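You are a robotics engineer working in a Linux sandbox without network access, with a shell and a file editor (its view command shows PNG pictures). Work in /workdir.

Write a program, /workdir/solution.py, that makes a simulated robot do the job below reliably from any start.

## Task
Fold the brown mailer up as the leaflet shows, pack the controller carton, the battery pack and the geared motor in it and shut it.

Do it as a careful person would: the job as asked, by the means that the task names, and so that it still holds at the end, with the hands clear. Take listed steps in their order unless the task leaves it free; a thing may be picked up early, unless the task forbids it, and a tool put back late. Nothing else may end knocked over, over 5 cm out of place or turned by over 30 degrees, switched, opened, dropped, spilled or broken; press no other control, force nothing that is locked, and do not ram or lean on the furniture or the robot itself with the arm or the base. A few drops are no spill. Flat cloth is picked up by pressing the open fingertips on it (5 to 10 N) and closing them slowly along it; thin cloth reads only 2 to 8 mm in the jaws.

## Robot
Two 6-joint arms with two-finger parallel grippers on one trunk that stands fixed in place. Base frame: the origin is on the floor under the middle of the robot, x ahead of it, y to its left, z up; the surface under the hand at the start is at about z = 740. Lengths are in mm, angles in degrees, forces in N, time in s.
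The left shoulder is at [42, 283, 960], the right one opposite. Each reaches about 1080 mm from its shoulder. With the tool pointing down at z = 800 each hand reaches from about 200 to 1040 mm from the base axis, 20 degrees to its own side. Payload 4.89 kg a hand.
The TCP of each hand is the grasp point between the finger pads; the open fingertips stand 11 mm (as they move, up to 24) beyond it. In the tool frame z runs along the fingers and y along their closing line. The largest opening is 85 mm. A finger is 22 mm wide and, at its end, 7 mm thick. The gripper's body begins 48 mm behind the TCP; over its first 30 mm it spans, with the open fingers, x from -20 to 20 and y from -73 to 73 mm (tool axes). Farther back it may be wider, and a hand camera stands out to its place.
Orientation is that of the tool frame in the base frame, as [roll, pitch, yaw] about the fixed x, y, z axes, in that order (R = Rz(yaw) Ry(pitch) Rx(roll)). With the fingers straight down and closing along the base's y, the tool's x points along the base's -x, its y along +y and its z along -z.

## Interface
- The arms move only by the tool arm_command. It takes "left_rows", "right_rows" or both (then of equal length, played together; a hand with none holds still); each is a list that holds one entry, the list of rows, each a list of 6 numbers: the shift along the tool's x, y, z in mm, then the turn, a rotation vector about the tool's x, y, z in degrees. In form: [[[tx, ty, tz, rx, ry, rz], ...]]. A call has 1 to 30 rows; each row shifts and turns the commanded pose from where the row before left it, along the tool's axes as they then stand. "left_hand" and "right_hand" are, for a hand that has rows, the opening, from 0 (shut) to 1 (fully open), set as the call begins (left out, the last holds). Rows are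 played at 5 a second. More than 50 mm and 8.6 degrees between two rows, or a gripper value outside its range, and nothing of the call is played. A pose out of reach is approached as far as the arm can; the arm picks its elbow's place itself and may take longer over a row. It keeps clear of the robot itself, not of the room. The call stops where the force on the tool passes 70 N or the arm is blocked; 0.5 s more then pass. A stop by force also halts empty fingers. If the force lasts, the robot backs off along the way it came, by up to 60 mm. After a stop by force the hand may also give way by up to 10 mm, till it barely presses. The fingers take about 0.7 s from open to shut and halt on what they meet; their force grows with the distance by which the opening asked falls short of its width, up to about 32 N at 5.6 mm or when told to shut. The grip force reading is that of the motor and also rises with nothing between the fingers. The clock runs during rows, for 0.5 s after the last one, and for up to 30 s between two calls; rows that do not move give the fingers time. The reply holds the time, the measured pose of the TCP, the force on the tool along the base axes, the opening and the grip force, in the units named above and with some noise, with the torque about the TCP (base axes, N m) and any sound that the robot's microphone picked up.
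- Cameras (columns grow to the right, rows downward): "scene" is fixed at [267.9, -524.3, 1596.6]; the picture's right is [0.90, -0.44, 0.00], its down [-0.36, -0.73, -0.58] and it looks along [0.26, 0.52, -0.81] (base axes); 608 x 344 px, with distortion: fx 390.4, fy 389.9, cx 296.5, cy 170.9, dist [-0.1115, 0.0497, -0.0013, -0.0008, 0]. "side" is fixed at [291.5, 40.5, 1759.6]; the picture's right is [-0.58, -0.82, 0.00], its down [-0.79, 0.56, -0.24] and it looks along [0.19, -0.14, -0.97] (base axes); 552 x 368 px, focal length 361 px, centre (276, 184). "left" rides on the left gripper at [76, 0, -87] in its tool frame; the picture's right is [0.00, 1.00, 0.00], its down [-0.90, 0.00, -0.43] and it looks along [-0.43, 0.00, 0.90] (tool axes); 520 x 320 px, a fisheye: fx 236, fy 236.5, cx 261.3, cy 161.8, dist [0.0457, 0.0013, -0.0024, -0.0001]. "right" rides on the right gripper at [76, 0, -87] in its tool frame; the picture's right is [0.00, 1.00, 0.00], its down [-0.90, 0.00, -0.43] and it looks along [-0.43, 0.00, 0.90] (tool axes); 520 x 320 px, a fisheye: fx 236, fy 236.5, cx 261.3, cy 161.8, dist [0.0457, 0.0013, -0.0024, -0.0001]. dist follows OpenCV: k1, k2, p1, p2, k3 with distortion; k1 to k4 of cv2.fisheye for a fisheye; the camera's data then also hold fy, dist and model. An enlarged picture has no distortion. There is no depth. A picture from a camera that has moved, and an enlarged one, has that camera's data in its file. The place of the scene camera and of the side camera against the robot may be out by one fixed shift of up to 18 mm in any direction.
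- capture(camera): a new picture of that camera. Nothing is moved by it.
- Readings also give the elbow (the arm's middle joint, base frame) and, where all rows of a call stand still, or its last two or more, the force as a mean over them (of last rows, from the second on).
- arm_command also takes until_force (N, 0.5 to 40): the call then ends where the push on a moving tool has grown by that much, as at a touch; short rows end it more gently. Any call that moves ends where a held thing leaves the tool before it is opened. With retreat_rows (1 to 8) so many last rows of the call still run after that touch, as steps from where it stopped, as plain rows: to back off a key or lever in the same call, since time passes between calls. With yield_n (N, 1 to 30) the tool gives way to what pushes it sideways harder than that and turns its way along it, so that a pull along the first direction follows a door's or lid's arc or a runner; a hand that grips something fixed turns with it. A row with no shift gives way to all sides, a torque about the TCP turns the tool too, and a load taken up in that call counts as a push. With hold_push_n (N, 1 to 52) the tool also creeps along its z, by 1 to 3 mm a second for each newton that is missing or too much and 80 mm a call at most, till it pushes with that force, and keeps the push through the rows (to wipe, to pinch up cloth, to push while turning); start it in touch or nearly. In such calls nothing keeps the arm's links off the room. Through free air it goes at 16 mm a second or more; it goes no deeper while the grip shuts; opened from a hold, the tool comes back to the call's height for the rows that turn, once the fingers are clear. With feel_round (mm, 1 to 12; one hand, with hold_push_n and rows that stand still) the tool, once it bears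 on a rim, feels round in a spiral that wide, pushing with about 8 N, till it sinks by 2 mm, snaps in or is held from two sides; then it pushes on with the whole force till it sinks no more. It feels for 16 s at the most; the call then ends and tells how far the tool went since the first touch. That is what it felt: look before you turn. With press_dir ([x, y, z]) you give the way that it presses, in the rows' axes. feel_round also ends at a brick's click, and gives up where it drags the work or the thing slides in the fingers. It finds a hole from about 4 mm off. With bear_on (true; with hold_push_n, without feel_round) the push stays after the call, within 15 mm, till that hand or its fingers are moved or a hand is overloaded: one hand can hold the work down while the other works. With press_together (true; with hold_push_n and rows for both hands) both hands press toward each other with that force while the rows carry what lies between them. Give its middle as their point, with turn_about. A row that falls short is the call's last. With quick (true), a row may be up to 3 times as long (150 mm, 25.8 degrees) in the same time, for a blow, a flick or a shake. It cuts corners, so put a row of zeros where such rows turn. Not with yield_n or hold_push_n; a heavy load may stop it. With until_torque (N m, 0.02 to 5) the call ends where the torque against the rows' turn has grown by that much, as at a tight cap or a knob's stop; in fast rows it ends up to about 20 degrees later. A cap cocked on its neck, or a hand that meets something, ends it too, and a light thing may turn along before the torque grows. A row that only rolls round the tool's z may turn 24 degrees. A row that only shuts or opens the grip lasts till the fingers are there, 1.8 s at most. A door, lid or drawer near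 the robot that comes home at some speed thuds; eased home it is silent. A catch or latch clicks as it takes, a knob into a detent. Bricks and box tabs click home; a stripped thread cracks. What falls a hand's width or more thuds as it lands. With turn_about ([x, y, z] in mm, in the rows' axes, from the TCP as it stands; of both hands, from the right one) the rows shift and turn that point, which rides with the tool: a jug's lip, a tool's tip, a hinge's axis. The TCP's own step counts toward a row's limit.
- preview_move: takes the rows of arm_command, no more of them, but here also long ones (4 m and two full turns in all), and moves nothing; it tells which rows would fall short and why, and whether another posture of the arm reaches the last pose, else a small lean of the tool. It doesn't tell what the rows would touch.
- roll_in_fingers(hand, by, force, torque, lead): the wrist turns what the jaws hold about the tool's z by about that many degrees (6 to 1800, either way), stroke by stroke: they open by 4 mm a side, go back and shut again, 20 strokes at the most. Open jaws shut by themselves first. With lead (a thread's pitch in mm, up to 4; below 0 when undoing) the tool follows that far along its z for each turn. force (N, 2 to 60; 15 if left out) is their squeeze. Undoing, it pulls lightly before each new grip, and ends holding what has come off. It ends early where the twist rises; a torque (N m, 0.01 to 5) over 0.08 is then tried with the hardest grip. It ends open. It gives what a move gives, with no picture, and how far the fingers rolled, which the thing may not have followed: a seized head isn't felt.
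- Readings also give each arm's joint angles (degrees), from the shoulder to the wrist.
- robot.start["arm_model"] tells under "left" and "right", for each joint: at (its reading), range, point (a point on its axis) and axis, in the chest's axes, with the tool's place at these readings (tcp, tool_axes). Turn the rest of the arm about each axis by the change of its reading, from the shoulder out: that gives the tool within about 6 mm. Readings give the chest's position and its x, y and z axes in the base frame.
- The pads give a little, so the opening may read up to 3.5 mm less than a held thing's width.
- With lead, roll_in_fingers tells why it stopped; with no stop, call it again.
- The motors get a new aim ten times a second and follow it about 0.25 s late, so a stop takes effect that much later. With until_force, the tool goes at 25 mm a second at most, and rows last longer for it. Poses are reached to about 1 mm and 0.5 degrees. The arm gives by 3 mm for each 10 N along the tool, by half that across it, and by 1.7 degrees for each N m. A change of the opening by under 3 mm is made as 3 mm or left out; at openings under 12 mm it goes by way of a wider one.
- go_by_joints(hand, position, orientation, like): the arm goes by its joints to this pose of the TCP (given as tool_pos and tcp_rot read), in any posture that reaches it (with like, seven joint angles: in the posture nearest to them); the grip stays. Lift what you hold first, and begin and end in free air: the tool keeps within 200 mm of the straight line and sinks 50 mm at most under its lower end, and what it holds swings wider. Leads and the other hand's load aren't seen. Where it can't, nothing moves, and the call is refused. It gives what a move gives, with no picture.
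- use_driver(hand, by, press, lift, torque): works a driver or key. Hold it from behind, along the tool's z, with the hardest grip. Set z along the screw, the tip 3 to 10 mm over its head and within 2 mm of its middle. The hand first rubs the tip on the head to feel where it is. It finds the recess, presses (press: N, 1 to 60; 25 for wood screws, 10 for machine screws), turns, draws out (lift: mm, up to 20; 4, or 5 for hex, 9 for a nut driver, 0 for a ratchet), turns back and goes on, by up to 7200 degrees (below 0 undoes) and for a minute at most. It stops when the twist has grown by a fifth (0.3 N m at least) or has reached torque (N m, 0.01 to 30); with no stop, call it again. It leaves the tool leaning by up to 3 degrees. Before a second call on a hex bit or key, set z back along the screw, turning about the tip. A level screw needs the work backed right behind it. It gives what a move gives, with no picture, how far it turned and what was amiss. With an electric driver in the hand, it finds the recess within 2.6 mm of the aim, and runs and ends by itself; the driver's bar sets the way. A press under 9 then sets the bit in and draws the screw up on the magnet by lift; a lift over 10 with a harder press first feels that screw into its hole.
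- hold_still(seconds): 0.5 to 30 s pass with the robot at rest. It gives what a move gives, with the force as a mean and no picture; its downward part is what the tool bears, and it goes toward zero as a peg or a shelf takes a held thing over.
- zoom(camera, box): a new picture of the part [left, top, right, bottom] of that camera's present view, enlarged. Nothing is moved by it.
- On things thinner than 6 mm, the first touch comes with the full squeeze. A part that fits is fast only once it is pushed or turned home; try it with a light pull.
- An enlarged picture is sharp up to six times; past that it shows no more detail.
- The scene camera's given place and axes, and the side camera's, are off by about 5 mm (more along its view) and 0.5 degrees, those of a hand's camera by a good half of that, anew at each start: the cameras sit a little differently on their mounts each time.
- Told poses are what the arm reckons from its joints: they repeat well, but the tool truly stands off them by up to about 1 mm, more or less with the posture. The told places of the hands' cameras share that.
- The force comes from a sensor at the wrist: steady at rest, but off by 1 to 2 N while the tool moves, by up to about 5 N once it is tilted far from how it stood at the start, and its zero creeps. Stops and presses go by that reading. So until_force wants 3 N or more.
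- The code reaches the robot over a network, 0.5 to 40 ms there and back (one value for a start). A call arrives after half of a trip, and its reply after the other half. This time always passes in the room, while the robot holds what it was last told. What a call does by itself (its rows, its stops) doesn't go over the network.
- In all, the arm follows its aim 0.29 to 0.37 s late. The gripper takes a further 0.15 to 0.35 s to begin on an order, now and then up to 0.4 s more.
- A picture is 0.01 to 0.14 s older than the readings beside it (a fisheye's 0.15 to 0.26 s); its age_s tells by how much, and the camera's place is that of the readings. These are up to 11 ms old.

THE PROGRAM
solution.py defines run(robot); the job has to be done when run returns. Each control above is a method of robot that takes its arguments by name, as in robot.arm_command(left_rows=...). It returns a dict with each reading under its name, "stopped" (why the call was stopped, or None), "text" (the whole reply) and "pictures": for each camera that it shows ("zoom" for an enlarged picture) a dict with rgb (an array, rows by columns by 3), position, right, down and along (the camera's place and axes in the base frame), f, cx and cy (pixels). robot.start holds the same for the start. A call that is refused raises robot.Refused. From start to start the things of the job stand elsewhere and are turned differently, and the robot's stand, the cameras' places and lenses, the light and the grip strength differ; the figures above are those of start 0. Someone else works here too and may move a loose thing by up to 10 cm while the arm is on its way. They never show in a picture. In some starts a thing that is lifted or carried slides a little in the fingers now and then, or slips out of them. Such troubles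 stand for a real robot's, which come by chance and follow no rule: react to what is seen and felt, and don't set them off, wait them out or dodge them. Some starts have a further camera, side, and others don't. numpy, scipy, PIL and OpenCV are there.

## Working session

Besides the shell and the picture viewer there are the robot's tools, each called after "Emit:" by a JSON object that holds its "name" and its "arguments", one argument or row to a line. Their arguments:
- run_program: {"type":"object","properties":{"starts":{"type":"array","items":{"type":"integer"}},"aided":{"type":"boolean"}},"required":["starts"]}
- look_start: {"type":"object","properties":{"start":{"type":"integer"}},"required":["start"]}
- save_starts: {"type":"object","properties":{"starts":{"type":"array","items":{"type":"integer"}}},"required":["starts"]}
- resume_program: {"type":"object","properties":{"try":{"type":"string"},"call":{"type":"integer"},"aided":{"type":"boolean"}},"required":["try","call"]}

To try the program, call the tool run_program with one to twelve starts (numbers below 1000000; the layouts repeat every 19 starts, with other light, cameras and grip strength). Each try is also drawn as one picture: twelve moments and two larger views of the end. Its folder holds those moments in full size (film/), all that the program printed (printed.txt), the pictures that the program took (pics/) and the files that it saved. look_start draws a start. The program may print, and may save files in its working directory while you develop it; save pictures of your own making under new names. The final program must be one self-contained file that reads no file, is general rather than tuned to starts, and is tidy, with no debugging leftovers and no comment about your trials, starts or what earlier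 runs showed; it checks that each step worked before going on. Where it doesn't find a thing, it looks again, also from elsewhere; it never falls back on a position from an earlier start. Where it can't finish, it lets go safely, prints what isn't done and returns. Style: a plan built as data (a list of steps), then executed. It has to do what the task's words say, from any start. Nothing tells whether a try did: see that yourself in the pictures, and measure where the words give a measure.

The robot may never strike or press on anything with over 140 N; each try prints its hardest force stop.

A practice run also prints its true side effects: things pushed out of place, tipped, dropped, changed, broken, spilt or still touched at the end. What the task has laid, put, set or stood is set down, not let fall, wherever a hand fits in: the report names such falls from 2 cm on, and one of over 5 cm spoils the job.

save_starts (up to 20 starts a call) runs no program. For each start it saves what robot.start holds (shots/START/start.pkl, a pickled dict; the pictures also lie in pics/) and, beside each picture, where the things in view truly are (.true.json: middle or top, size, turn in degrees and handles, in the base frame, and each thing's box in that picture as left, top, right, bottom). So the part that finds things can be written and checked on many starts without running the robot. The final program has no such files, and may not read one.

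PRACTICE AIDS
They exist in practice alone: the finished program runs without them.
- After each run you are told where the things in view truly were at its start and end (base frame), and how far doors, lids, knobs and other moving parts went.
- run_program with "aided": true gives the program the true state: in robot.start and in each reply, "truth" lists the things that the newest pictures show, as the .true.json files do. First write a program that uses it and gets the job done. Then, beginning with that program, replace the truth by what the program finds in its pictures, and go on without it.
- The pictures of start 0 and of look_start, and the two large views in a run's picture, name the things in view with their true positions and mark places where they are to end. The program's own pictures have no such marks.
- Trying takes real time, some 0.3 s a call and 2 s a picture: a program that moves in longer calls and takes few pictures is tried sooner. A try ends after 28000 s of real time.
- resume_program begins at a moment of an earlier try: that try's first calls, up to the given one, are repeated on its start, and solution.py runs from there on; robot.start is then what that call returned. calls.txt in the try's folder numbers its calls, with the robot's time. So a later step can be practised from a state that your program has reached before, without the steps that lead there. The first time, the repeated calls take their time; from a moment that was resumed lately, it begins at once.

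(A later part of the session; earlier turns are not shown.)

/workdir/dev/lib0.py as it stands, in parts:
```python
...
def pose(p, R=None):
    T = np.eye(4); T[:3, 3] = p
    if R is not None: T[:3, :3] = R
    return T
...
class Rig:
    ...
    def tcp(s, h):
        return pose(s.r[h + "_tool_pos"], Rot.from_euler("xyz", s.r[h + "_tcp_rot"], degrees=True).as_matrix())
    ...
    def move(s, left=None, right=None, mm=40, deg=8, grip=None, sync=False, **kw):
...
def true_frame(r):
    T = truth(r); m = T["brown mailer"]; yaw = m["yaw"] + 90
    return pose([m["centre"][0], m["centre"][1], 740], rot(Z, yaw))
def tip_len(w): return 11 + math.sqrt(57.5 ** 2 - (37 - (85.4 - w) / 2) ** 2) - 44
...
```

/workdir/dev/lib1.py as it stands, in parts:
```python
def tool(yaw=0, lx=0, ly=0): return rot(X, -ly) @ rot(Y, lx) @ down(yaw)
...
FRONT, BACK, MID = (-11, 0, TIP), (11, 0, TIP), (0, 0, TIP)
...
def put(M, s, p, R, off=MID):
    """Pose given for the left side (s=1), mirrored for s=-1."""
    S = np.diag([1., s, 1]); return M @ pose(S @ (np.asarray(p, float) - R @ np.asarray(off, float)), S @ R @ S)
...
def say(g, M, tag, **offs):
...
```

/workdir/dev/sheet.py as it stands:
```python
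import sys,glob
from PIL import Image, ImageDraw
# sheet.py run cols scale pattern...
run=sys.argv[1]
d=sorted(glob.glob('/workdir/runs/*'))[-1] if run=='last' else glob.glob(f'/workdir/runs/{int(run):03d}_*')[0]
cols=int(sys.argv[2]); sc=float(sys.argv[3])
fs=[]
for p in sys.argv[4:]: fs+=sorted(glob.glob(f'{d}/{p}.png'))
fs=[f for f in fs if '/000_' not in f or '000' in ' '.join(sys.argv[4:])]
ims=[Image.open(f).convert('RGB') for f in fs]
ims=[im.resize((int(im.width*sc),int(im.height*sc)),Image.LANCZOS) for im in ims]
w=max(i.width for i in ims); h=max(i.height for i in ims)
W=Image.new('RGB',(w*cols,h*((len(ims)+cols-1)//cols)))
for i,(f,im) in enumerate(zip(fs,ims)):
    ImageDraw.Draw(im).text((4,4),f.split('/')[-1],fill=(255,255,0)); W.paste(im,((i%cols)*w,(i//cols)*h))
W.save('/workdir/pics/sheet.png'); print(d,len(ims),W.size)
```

Emit:
{"name": "resume_program", "arguments": {
  "try": "runs/028_start2",
  "call": 89,
  "aided": true
}}

```text
start 2: the program ran to its end; ended at 210 s after 24 calls; force stops 0; side effects: kit mailer right front ear is still touched; kit mailer right back ear is still touched; kit mailer left inner is still touched; kit mailer lid is still touched; picture: runs/034_start2/film.png
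truly, at the start (base frame, mm): brown mailer middle [572.0, -88.0, 741.0], turned -75.0 degrees; controller carton middle [687.0, -424.0, 749.0], turned -174.0 degrees; brown mailer inside top [576.0, -87.0, 743.0], turned -75.0 degrees; battery pack middle [575.0, 381.0, 749.0], turned 36.0 degrees; geared motor middle [817.0, 127.0, 749.0], turned 99.0 degrees; brown mailer right wall top middle [615.0, -244.0, 741.0], turned to 0.0 degrees (shut 90.0, open 0.0); brown mailer right inner wall middle [624.0, -278.0, 741.0], turned to 0.0 degrees (shut 90.0, open 0.0); brown mailer right outer wall middle [605.0, -210.0, 741.0], turned to -0.0 degrees (shut 90.0, open 0.0); brown mailer right front ear middle [516.0, -224.0, 741.0], turned to -0.0 degrees (shut 90.0, open 0.0); brown mailer right back ear middle [690.0, -176.0, 741.0], turned to 0.0 degrees (shut 90.0, open 0.0); brown mailer front wall middle [484.0, -113.0, 741.0], turned to 0.0 degrees (shut 90.0, open 0.0); brown mailer right lid wing middle [775.0, -142.0, 741.0], turned to 0.0 degrees (shut 90.0, open 0.0); brown mailer back wall middle [660.0, -64.0, 741.0], turned to -0.0 degrees (shut 90.0, open 0.0); brown mailer left inner wall middle [519.0, 102.0, 741.0], turned to 0.0 degrees (shut 90.0, open 0.0); brown mailer left back ear middle [628.0, 48.0, 741.0], turned to 0.0 degrees (shut 90.0, open 0.0); brown mailer left wall top middle [529.0, 68.0, 741.0], turned to 0.0 degrees (shut 90.0, open 0.0)
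truly, at the end (base frame, mm): brown mailer middle [551.0, -95.0, 741.0], turned -75.0 degrees; controller carton middle [687.0, -424.0, 749.0], turned -174.0 degrees; brown mailer inside top [555.0, -94.0, 743.0], turned -75.0 degrees; battery pack middle [575.0, 381.0, 749.0], turned 36.0 degrees; geared motor middle [817.0, 127.0, 749.0], turned 99.0 degrees; brown mailer left inner wall middle [530.0, -18.0, 779.0], turned to 100.0 degrees (shut 90.0, open 0.0); brown mailer left outer wall middle [526.0, -4.0, 774.0], turned to 88.9 degrees (shut 90.0, open 0.0); brown mailer left wall top middle [527.0, -7.0, 808.0], turned to 64.4 degrees (shut 90.0, open 0.0); brown mailer left front ear middle [496.0, -16.0, 772.0], turned to 89.5 degrees (shut 90.0, open 0.0); brown mailer right back ear middle [608.0, -175.0, 774.0], turned to 85.0 degrees (shut 90.0, open 0.0); brown mailer right front ear middle [543.0, -191.0, 772.0], turned to 88.4 degrees (shut 90.0, open 0.0); brown mailer right outer wall middle [583.0, -216.0, 744.0], turned to 4.8 degrees (shut 90.0, open 0.0); brown mailer right lid wing middle [642.0, -180.0, 864.0], turned to -0.5 degrees (shut 90.0, open 0.0); brown mailer left lid wing middle [587.0, 25.0, 864.0], turned to 0.4 degrees (shut 90.0, open 0.0); brown mailer right wall top middle [593.0, -251.0, 747.0], turned to 1.0 degrees (shut 90.0, open 0.0); brown mailer front wall middle [494.0, -110.0, 774.0], turned to 91.3 degrees (shut 90.0, open 0.0)
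truly, parts that move: brown mailer right wall top turns from 90 (shut) to 0 (open) degrees: 0 at the start, 0 to 1.2 on the way, 1 at the end; brown mailer right inner wall turns from 90 (shut) to 0 (open) degrees: 0 at the start, 0 to 0.3 on the way, 0.3 at the end; brown mailer right outer wall turns from 90 (shut) to 0 (open) degrees: -0 at the start, -0 to 18.2 on the way, 4.8 at the end; brown mailer right front ear turns from 90 (shut) to 0 (open) degrees: -0 at the start, -0 to 92 on the way, 88.4 at the end; brown mailer right back ear turns from 90 (shut) to 0 (open) degrees: 0 at the start, 0 to 88.3 on the way, 85 at the end; brown mailer front wall turns from 90 (shut) to 0 (open) degrees: 0 at the start, 0 to 91.9 on the way, 91.3 at the end; brown mailer right lid wing turns from 90 (shut) to 0 (open) degrees: 0 at the start, -0.5 to 0.1 on the way, -0.5 at the end; brown mailer back wall turns from 90 (shut) to 0 (open) degrees: -0 at the start, -0 to 88.9 on the way, 88.9 at the end
177 rolled r(-60,-51,26) e[-1  0  0] F[1 0 1] w3 | bw=70 fw=90 lfe=86 rbe=84 rfe=87 row=18 @-1,-7,34,-0 t19
181 down l(0,191,67) e[0 0 0] F[0 1 1] w55 r(-59,-46,8) e[ 0 -1  8] F[-3 -3 20] w3 | bw=69 fw=90 lbe=84 lfe=86 liw=6 low=47 lwt=7 rbe=84 rfe=87 row=5 @-0,-1,2,-0 t0
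183 up l(-0,107,89) e[0 0 0] F[0 0 3] w55 | fw=90 lbe=89 lfe=89 liw=6 low=88 lwt=6 rbe=84 rfe=87 row=5 @-0,-1,2,-0 t0
188 rest l(1,219,61) e[ 0 -1  0] F[ 0 -1  2] w55 | bw=69 fw=90 lbe=85 lfe=86 low=45 rbe=84 rfe=87 row=5 @-0,-1,2,-0 t0
194 touch r(4,-90,58) e[0 0 1] F[0 1 5] w70 | bw=72 fw=80 l=12 rbe=84 rfe=87 row=5 @0,0,2,-0 t0
195 52 r(2,-90,58) e[0 0 2] F[ 1 -1  8] w50 | bw=83 fw=88 l=4 rbe=84 rfe=87 row=5 @0,0,1,-0 t0
196 36 r(-0,-91,57) e[ 0 -1  2] F[1 1 7] w36 | bw=83 fw=85 l=6 rbe=84 rfe=87 row=5 @0,0,2,-0 t0
198 pressed r(0,-90,51) e[0 0 3] F[ 0  0 10] w36 | bw=89 fw=92 l=-4 rbe=84 rfe=87 row=5 @0,0,1,-0 t0
200 up l(1,80,79) e[1 0 0] F[0 1 3] w55 | lbe=90 lfe=90 liw=14 low=90 lwt=27 rbe=84 rfe=88 row=5 @-1,0,2,-0 t0
201 33 l(1,69,62) e[ 1 -1  0] F[1 0 4] w55 | lbe=90 lfe=90 liw=12 low=90 lwt=62 rbe=84 rfe=88 row=5 @-1,0,1,-0 t0
202 12 l(1,67,53) e[ 1 -1  1] F[0 3 3] w55 | lbe=90 lfe=90 liw=29 low=90 lwt=69 rbe=84 rfe=88 row=5 @-1,0,1,-0 t0
203 0 l(1,67,47) e[ 1 -1  1] F[0 2 1] w55 | fw=91 lbe=90 lfe=90 liw=42 low=90 lwt=70 rbe=84 rfe=88 row=5 @-1,0,2,-0 t0
204 44 l(1,73,35) e[1 0 1] F[0 5 6] w43 | fw=91 lbe=90 lfe=90 liw=62 low=90 lwt=70 rbe=84 rfe=88 row=5 @-1,0,1,-0 t0
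   stopped: stopped in row 2 (left hand): the held thing left the tool; the commanded pose is now the measured one
206 30 l(1,79,28) e[0 0 0] F[-1 -2  1] w30 | lbe=89 lfe=89 liw=84 low=88 lwt=70 rbe=88 rfe=92 row=5 @-0,-4,1,-0 t0
207 18 l(-0,87,26) e[0 1 0] F[0 2 1] w16 | lbe=90 lfe=90 liw=101 low=90 lwt=70 rbe=84 rfe=88 row=5 @-1,0,2,-0 t0
208 pinch l(0,90,26) e[0 0 0] F[ 0 -3  1] w9 r(-0,-90,53) e[0 0 0] F[0 1 6] w36 | lbe=90 lfe=90 liw=111 low=90 lwt=69 rbe=85 rfe=88 row=5 @-0,-1,1,-0 t0
210 open l(0,90,26) e[0 0 1] F[ 1 -1  2] w30 | lbe=89 lfe=90 liw=100 low=89 lwt=64 rbe=85 rfe=88 row=5 @-0,-1,1,-0 t0
```

```bash
cd /workdir/dev; tail -7 ../runs/034_start2/calls.txt; cat >> lib1.py <<'E'
def project(c, P):
    d = np.asarray(P, float) - c["position"]; x, y, z = d @ c["right"], d @ c["down"], d @ c["along"]
    if c.get("model") == "fisheye":
        r = np.hypot(x, y); th = np.arctan2(r, z); k = c["dist"]; t2 = th * th
        s = th * (1 + t2 * (k[0] + t2 * (k[1] + t2 * (k[2] + t2 * k[3])))) / np.maximum(r, 1e-9); x, y = x * s, y * s
    else:
        x, y = x / z, y / z
        if "dist" in c:
            k1, k2, p1, p2, k3 = c["dist"]; r2 = x * x + y * y; s = 1 + r2 * (k1 + r2 * (k2 + r2 * k3))
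            x, y = x * s + 2 * p1 * x * y + p2 * (r2 + 2 * x * x), y * s + p1 * (r2 + 2 * y * y) + 2 * p2 * x * y
    return np.stack([c["f"] * x + c["cx"], c.get("fy", c["f"]) * y + c["cy"]], -1)
def peek(g, M, cam, p, half=50):
    c = g.robot.capture(camera=cam)["pictures"][cam]; u, v = project(c, (M @ np.r_[p, 1])[:3]); H, W = c["rgb"].shape[:2]
    u = int(np.clip(u, half * 1.6, W - half * 1.6)); v = int(np.clip(v, half, H - half))
    g.robot.zoom(camera=cam, box=[int(u - half * 1.6), v - half, int(u + half * 1.6), v + half])
E
cat > e18.py <<'E'
def main(g):
    M = true_frame(g.r); h = "left"; o = "right"
    peek(g, M, "left", [-55, 88, 64], 55)
    P = lambda x, z, w: put(M, -1, [x, 90, z], tool(-90), (0, 0, tip_len(w)))
    g.cmd[o] = g.tcp(o) @ pose([0, 0, 1.5])
    for z in (54, 57, 62, 75):
        g.move(right=[P(0, z, 36)] * 4); say(g, M, z, left=MID, right=MID)
    peek(g, M, "left", [-55, 88, 64], 55)
    g.move(right=[P(-10, 150, 36), put(M, -1, [-20, -20, 60], tool(180, -5, 50))], mm=30)
    peek(g, M, "right", [-50, 88, 60], 55)
    peek(g, M, "right", [-30, 88, 5], 55)
E
python - <<'E'
s=open('/workdir/dev/e18.py').read()
s=s.replace('g.move(right=[P(-10, 150, 36), put(M, -1, [-20, -20, 60], tool(180, -5, 50))], mm=30)','g.move(right=[P(-10, 150, 36), put(M, -1, [-20, 40, 110], tool(-90, 0, 25))], mm=30)')
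open('/workdir/dev/e18.py','w').write(s)
E
cat lib0.py lib1.py e18.py > ../solution.py
```

```text
107 202.0 s arm_command
108 203.0 s arm_command
109 204.0 s arm_command
110 205.5 s arm_command
111 207.1 s arm_command
112 208.5 s arm_command
113 210.3 s arm_command
```

Emit:
{"name": "resume_program", "arguments": {
  "try": "runs/034_start2",
  "call": 112,
  "aided": true
}}

```text
start 2: the program ran to its end; ended at 217 s after 13 calls; force stops 0; side effects: kit mailer left side is still touched; kit mailer left inner is still touched; picture: runs/035_start2/film.png
truly, at the start (base frame, mm): brown mailer middle [572.0, -88.0, 741.0], turned -75.0 degrees; controller carton middle [687.0, -424.0, 749.0], turned -174.0 degrees; brown mailer inside top [576.0, -87.0, 743.0], turned -75.0 degrees; battery pack middle [575.0, 381.0, 749.0], turned 36.0 degrees; geared motor middle [817.0, 127.0, 749.0], turned 99.0 degrees; brown mailer right wall top middle [615.0, -244.0, 741.0], turned to 0.0 degrees (shut 90.0, open 0.0); brown mailer right inner wall middle [624.0, -278.0, 741.0], turned to 0.0 degrees (shut 90.0, open 0.0); brown mailer right outer wall middle [605.0, -210.0, 741.0], turned to -0.0 degrees (shut 90.0, open 0.0); brown mailer right front ear middle [516.0, -224.0, 741.0], turned to -0.0 degrees (shut 90.0, open 0.0); brown mailer right back ear middle [690.0, -176.0, 741.0], turned to 0.0 degrees (shut 90.0, open 0.0); brown mailer front wall middle [484.0, -113.0, 741.0], turned to 0.0 degrees (shut 90.0, open 0.0); brown mailer right lid wing middle [775.0, -142.0, 741.0], turned to 0.0 degrees (shut 90.0, open 0.0); brown mailer back wall middle [660.0, -64.0, 741.0], turned to -0.0 degrees (shut 90.0, open 0.0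); brown mailer left inner wall middle [519.0, 102.0, 741.0], turned to 0.0 degrees (shut 90.0, open 0.0); brown mailer left back ear middle [628.0, 48.0, 741.0], turned to 0.0 degrees (shut 90.0, open 0.0); brown mailer left wall top middle [529.0, 68.0, 741.0], turned to 0.0 degrees (shut 90.0, open 0.0)
truly, at the end (base frame, mm): brown mailer middle [550.0, -94.0, 742.0], turned -75.0 degrees; controller carton middle [687.0, -424.0, 749.0], turned -174.0 degrees; brown mailer inside top [554.0, -93.0, 743.0], turned -75.0 degrees; battery pack middle [575.0, 381.0, 749.0], turned 36.0 degrees; geared motor middle [817.0, 127.0, 749.0], turned 99.0 degrees; brown mailer left inner wall middle [528.0, -10.0, 777.0], turned to 111.0 degrees (shut 90.0, open 0.0); brown mailer left outer wall middle [526.0, -4.0, 774.0], turned to 90.0 degrees (shut 90.0, open 0.0); brown mailer left wall top middle [527.0, -7.0, 808.0], turned to 69.0 degrees (shut 90.0, open 0.0); brown mailer left front ear middle [496.0, -15.0, 772.0], turned to 89.6 degrees (shut 90.0, open 0.0); brown mailer left back ear middle [561.0, 2.0, 775.0], turned to 89.6 degrees (shut 90.0, open 0.0); brown mailer lid middle [615.0, -77.0, 864.0], turned to 1.6 degrees (shut 90.0, open 0.0); brown mailer left lid wing middle [587.0, 25.0, 864.0], turned to 0.4 degrees (shut 90.0, open 0.0); brown mailer right lid wing middle [642.0, -180.0, 864.0], turned to -0.5 degrees (shut 90.0, open 0.0); brown mailer right front ear middle [543.0, -191.0, 772.0], turned to 86.4 degrees (shut 90.0, open 0.0); brown mailer front wall middle [494.0, -109.0, 774.0], turned to 91.1 degrees (shut 90.0, open 0.0); brown mailer back wall middle [610.0, -78.0, 774.0], turned to 85.6 degrees (shut 90.0, open 0.0)
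truly, parts that move: brown mailer right wall top turns from 90 (shut) to 0 (open) degrees: 0 at the start, 0 to 1.2 on the way, 1 at the end; brown mailer right inner wall turns from 90 (shut) to 0 (open) degrees: 0 at the start, 0 to 0.3 on the way, 0.3 at the end; brown mailer right outer wall turns from 90 (shut) to 0 (open) degrees: -0 at the start, -0 to 18.2 on the way, 4.8 at the end; brown mailer right front ear turns from 90 (shut) to 0 (open) degrees: -0 at the start, -0 to 92 on the way, 86.4 at the end; brown mailer right back ear turns from 90 (shut) to 0 (open) degrees: 0 at the start, 0 to 88.3 on the way, 83.2 at the end; brown mailer front wall turns from 90 (shut) to 0 (open) degrees: 0 at the start, 0 to 91.9 on the way, 91.1 at the end; brown mailer right lid wing turns from 90 (shut) to 0 (open) degrees: 0 at the start, -0.5 to 0.1 on the way, -0.5 at the end; brown mailer back wall turns from 90 (shut) to 0 (open) degrees: -0 at the start, -0 to 88.9 on the way, 85.6 at the end
210 54 l(1,91,25) e[0 0 0] F[ 0 -1  1] w9 r(0,-90,54) e[0 0 1] F[1 0 4] w35 | lbe=90 lfe=90 liw=111 low=90 lwt=69 rbe=84 rfe=87 row=5 @0,1,1,-0 t0
211 57 l(1,91,25) e[0 1 0] F[0 0 1] w9 r(-0,-90,56) e[0 0 0] F[0 0 2] w35 | lbe=90 lfe=90 liw=111 low=90 lwt=69 rbe=83 rfe=86 row=5 @0,1,1,-0 t0
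213 62 l(1,91,25) e[0 1 0] F[0 0 1] w9 r(-0,-90,61) e[0 0 0] F[1 1 0] w37 | lbe=90 lfe=90 liw=111 low=90 lwt=69 rbe=83 rfe=86 row=5 @-1,1,2,-0 t0
215 75 l(1,91,26) e[0 1 0] F[0 0 1] w9 r(0,-90,74) e[0 0 0] F[0 0 0] w37 | fw=91 lbe=90 lfe=90 liw=111 low=90 lwt=69 rbe=83 rfe=86 row=5 @-1,1,2,-0 t0
```

```bash
cd /workdir/dev; python sheet.py last 2 0.9 'pics/*zoom*'
```

```text
/workdir/runs/035_start2 4 (936, 936)
```

View /workdir/pics/sheet.png

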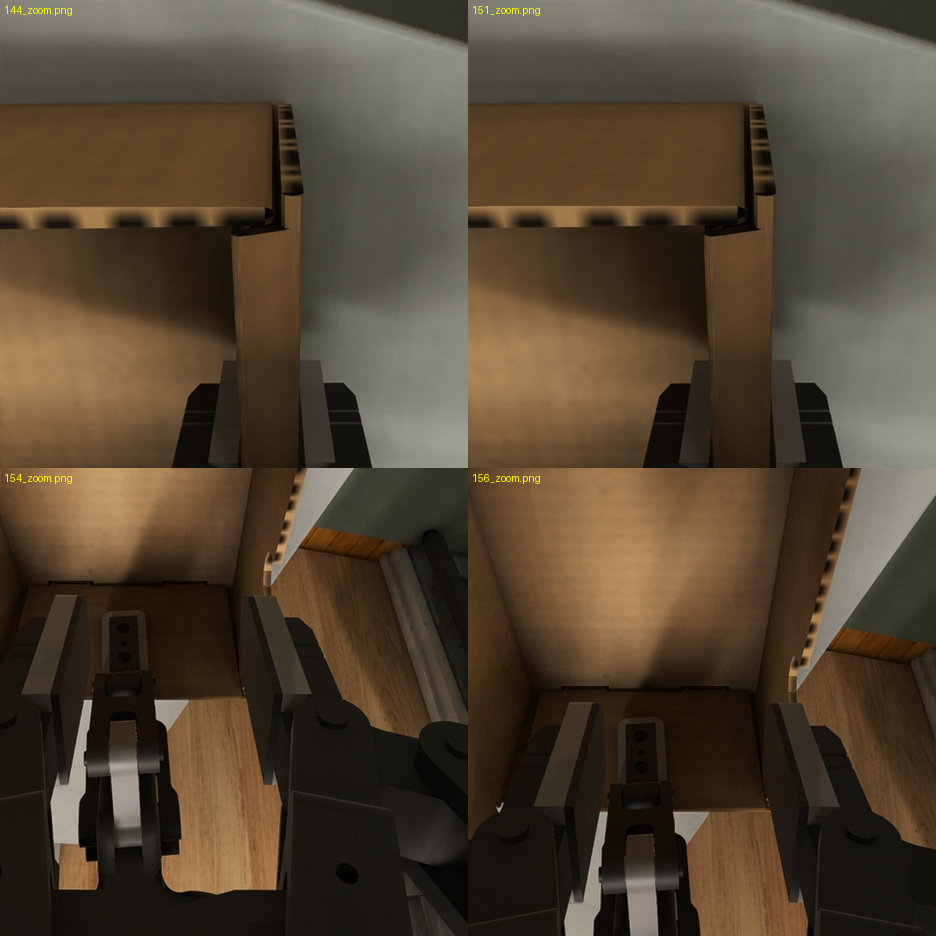

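```bash
cd /workdir/dev; ls; cat lib0.py
```

```text
D.pkl
e1.py
e10.py
e11.py
e12.py
e13.py
e14.py
e15.py
e16.py
e17.py
e18.py
e2.py
e3.py
e4.py
e5.py
e6.py
e7.py
e8.py
e9.py
geo.py
kin.py
lib0.py
lib1.py
ortho.py
sheet.py
t1.py
t2.py
t3.py
t4.py
t5.py
import numpy as np, cv2, math, time, pickle
from scipy.spatial.transform import Rotation as Rot
np.set_printoptions(precision=1, suppress=True, linewidth=160)

def pose(p, R=None):
    T = np.eye(4); T[:3, 3] = p
    if R is not None: T[:3, :3] = R
    return T
def rot(axis, deg):
    a = np.asarray(axis, float)
    return Rot.from_rotvec(a / np.linalg.norm(a) * math.radians(deg)).as_matrix()
X, Y, Z = np.eye(3)
DOWN = np.diag([-1., 1., -1.])
def down(yaw=0): return rot(Z, yaw) @ DOWN
def inv(T): return pose(-T[:3, :3].T @ T[:3, 3], T[:3, :3].T)
def step(A, B):
    D = inv(A) @ B
    return np.r_[D[:3, 3], np.degrees(Rot.from_matrix(D[:3, :3]).as_rotvec())]
def blend(A, B, s):
    r = Rot.from_matrix(A[:3, :3].T @ B[:3, :3]).as_rotvec()
    return pose(A[:3, 3] * (1 - s) + B[:3, 3] * s, A[:3, :3] @ Rot.from_rotvec(r * s).as_matrix())
def densify(A, targets, mm, deg):
    out = []
    for B in targets:
        d = step(A, B)
        n = max(1, math.ceil(max(np.linalg.norm(d[:3]) / mm, np.linalg.norm(d[3:]) / deg)))
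        out += [blend(A, B, (i + 1) / n) for i in range(n)]
        A = B
    return out

class Halt(Exception): pass
class Rig:
    def __init__(s, robot):
        s.verb = 130; s.seen = set(); s.strict = True; s.robot = robot; s.r = robot.start
        s.cmd = {h: s.tcp(h) for h in ("left", "right")}
    def tcp(s, h):
        return pose(s.r[h + "_tool_pos"], Rot.from_euler("xyz", s.r[h + "_tcp_rot"], degrees=True).as_matrix())
    def force(s, h): return np.array(s.r[h + "_force"])
    def move(s, left=None, right=None, mm=40, deg=8, grip=None, sync=False, **kw):
        paths = {}
        for h, t in (("left", left), ("right", right)):
            if t is not None:
                if sync: s.cmd[h] = s.tcp(h)
                paths[h] = densify(s.cmd[h], t if isinstance(t, list) else [t], mm, deg)
        n = max(map(len, paths.values()))
        for h in paths: paths[h] += [paths[h][-1]] * (n - len(paths[h]))
        for i in range(0, n, 30):
            a = dict(kw)
            for h, p in paths.items():
                rows = []
                for B in p[i:i + 30]:
                    rows.append([float(v) for v in step(s.cmd[h], B)]); s.cmd[h] = B
                a[h + "_rows"] = [rows]
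                if grip is not None:
                    g = grip.get(h) if isinstance(grip, dict) else grip
                    if g is not None: a[h + "_hand"] = float(np.clip(g / 85, 0, 1))
            s.r = s.robot.arm_command(**a)
            if "out of reach" in s.r["text"]:
                print([t for t in s.r["text"].split("\n") if "out of reach" in t]); raise Halt
            for k in paths:
                if np.linalg.norm(s.force(k)) < 5 and np.linalg.norm((s.tcp(k) - s.cmd[k])[:3, 3]) > 4 and not s.r["stopped"]: print("   resync", k); s.cmd[k] = s.tcp(k)
            if s.r["stopped"]:
                if s.verb: print("   stopped:", s.r["stopped"][:s.verb])
                for h in (paths if "until_force" in kw else s.cmd): s.cmd[h] = s.tcp(h)
                if "left the tool" in s.r["stopped"]: return s.move(left, right, mm, deg, grip, **kw) if not (isinstance(left, list) or isinstance(right, list)) else None
                if s.strict and "until_force" not in kw: raise Halt
                break
        return s.r
    def show(s, tag="", M=np.eye(4)):
        o = f"{tag} t={s.r['time']}"
        for h in ("left", "right"):
            o += f" | {h[0]} {(inv(M) @ s.tcp(h))[:3,3]} err {(s.tcp(h)-s.cmd[h])[:3,3]} F {M[:3,:3].T @ s.force(h)} w {s.r[h+'_gripper_width']}"
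        print(o)
def truth(r): return {t["name"].replace("brown mailer ", ""): t for t in r.get("truth", [])}
def angles(r): return {n: t["now"] for n, t in truth(r).items() if "now" in t}
def true_frame(r):
    T = truth(r); m = T["brown mailer"]; yaw = m["yaw"] + 90
    return pose([m["centre"][0], m["centre"][1], 740], rot(Z, yaw))
def tip_len(w): return 11 + math.sqrt(57.5 ** 2 - (37 - (85.4 - w) / 2) ** 2) - 44
def at(M, p, R, off=(0, 0, 24.2)):
    """TCP pose that puts the tool point `off` at p (mailer frame)."""
    return M @ pose(np.asarray(p, float) - R @ np.asarray(off, float), R)

def short(r, *names):
    a = angles(r)
    return " ".join(f"{''.join(w[0] for w in n.split())}={v:.0f}" for n, v in sorted(a.items()) if abs(v) >= 1) + f"  box {truth(r)['brown mailer']['centre']} {truth(r)['brown mailer']['yaw']} tilt {truth(r)['brown mailer']['tilt']}"
def one(g, h, M, off=(0, 0, 24.2)):
    p = (inv(M) @ g.tcp(h) @ np.r_[off, 1])[:3]; c = (inv(M) @ g.cmd[h] @ np.r_[off, 1])[:3]
    return f"{h[0]} p{p} e{p - c} F{M[:3,:3].T @ g.force(h)}"

def run(robot):
    g = Rig(robot)
    try: main(g)
    except Halt: say(g, true_frame(g.r), "halt", left=MID, right=MID)
```

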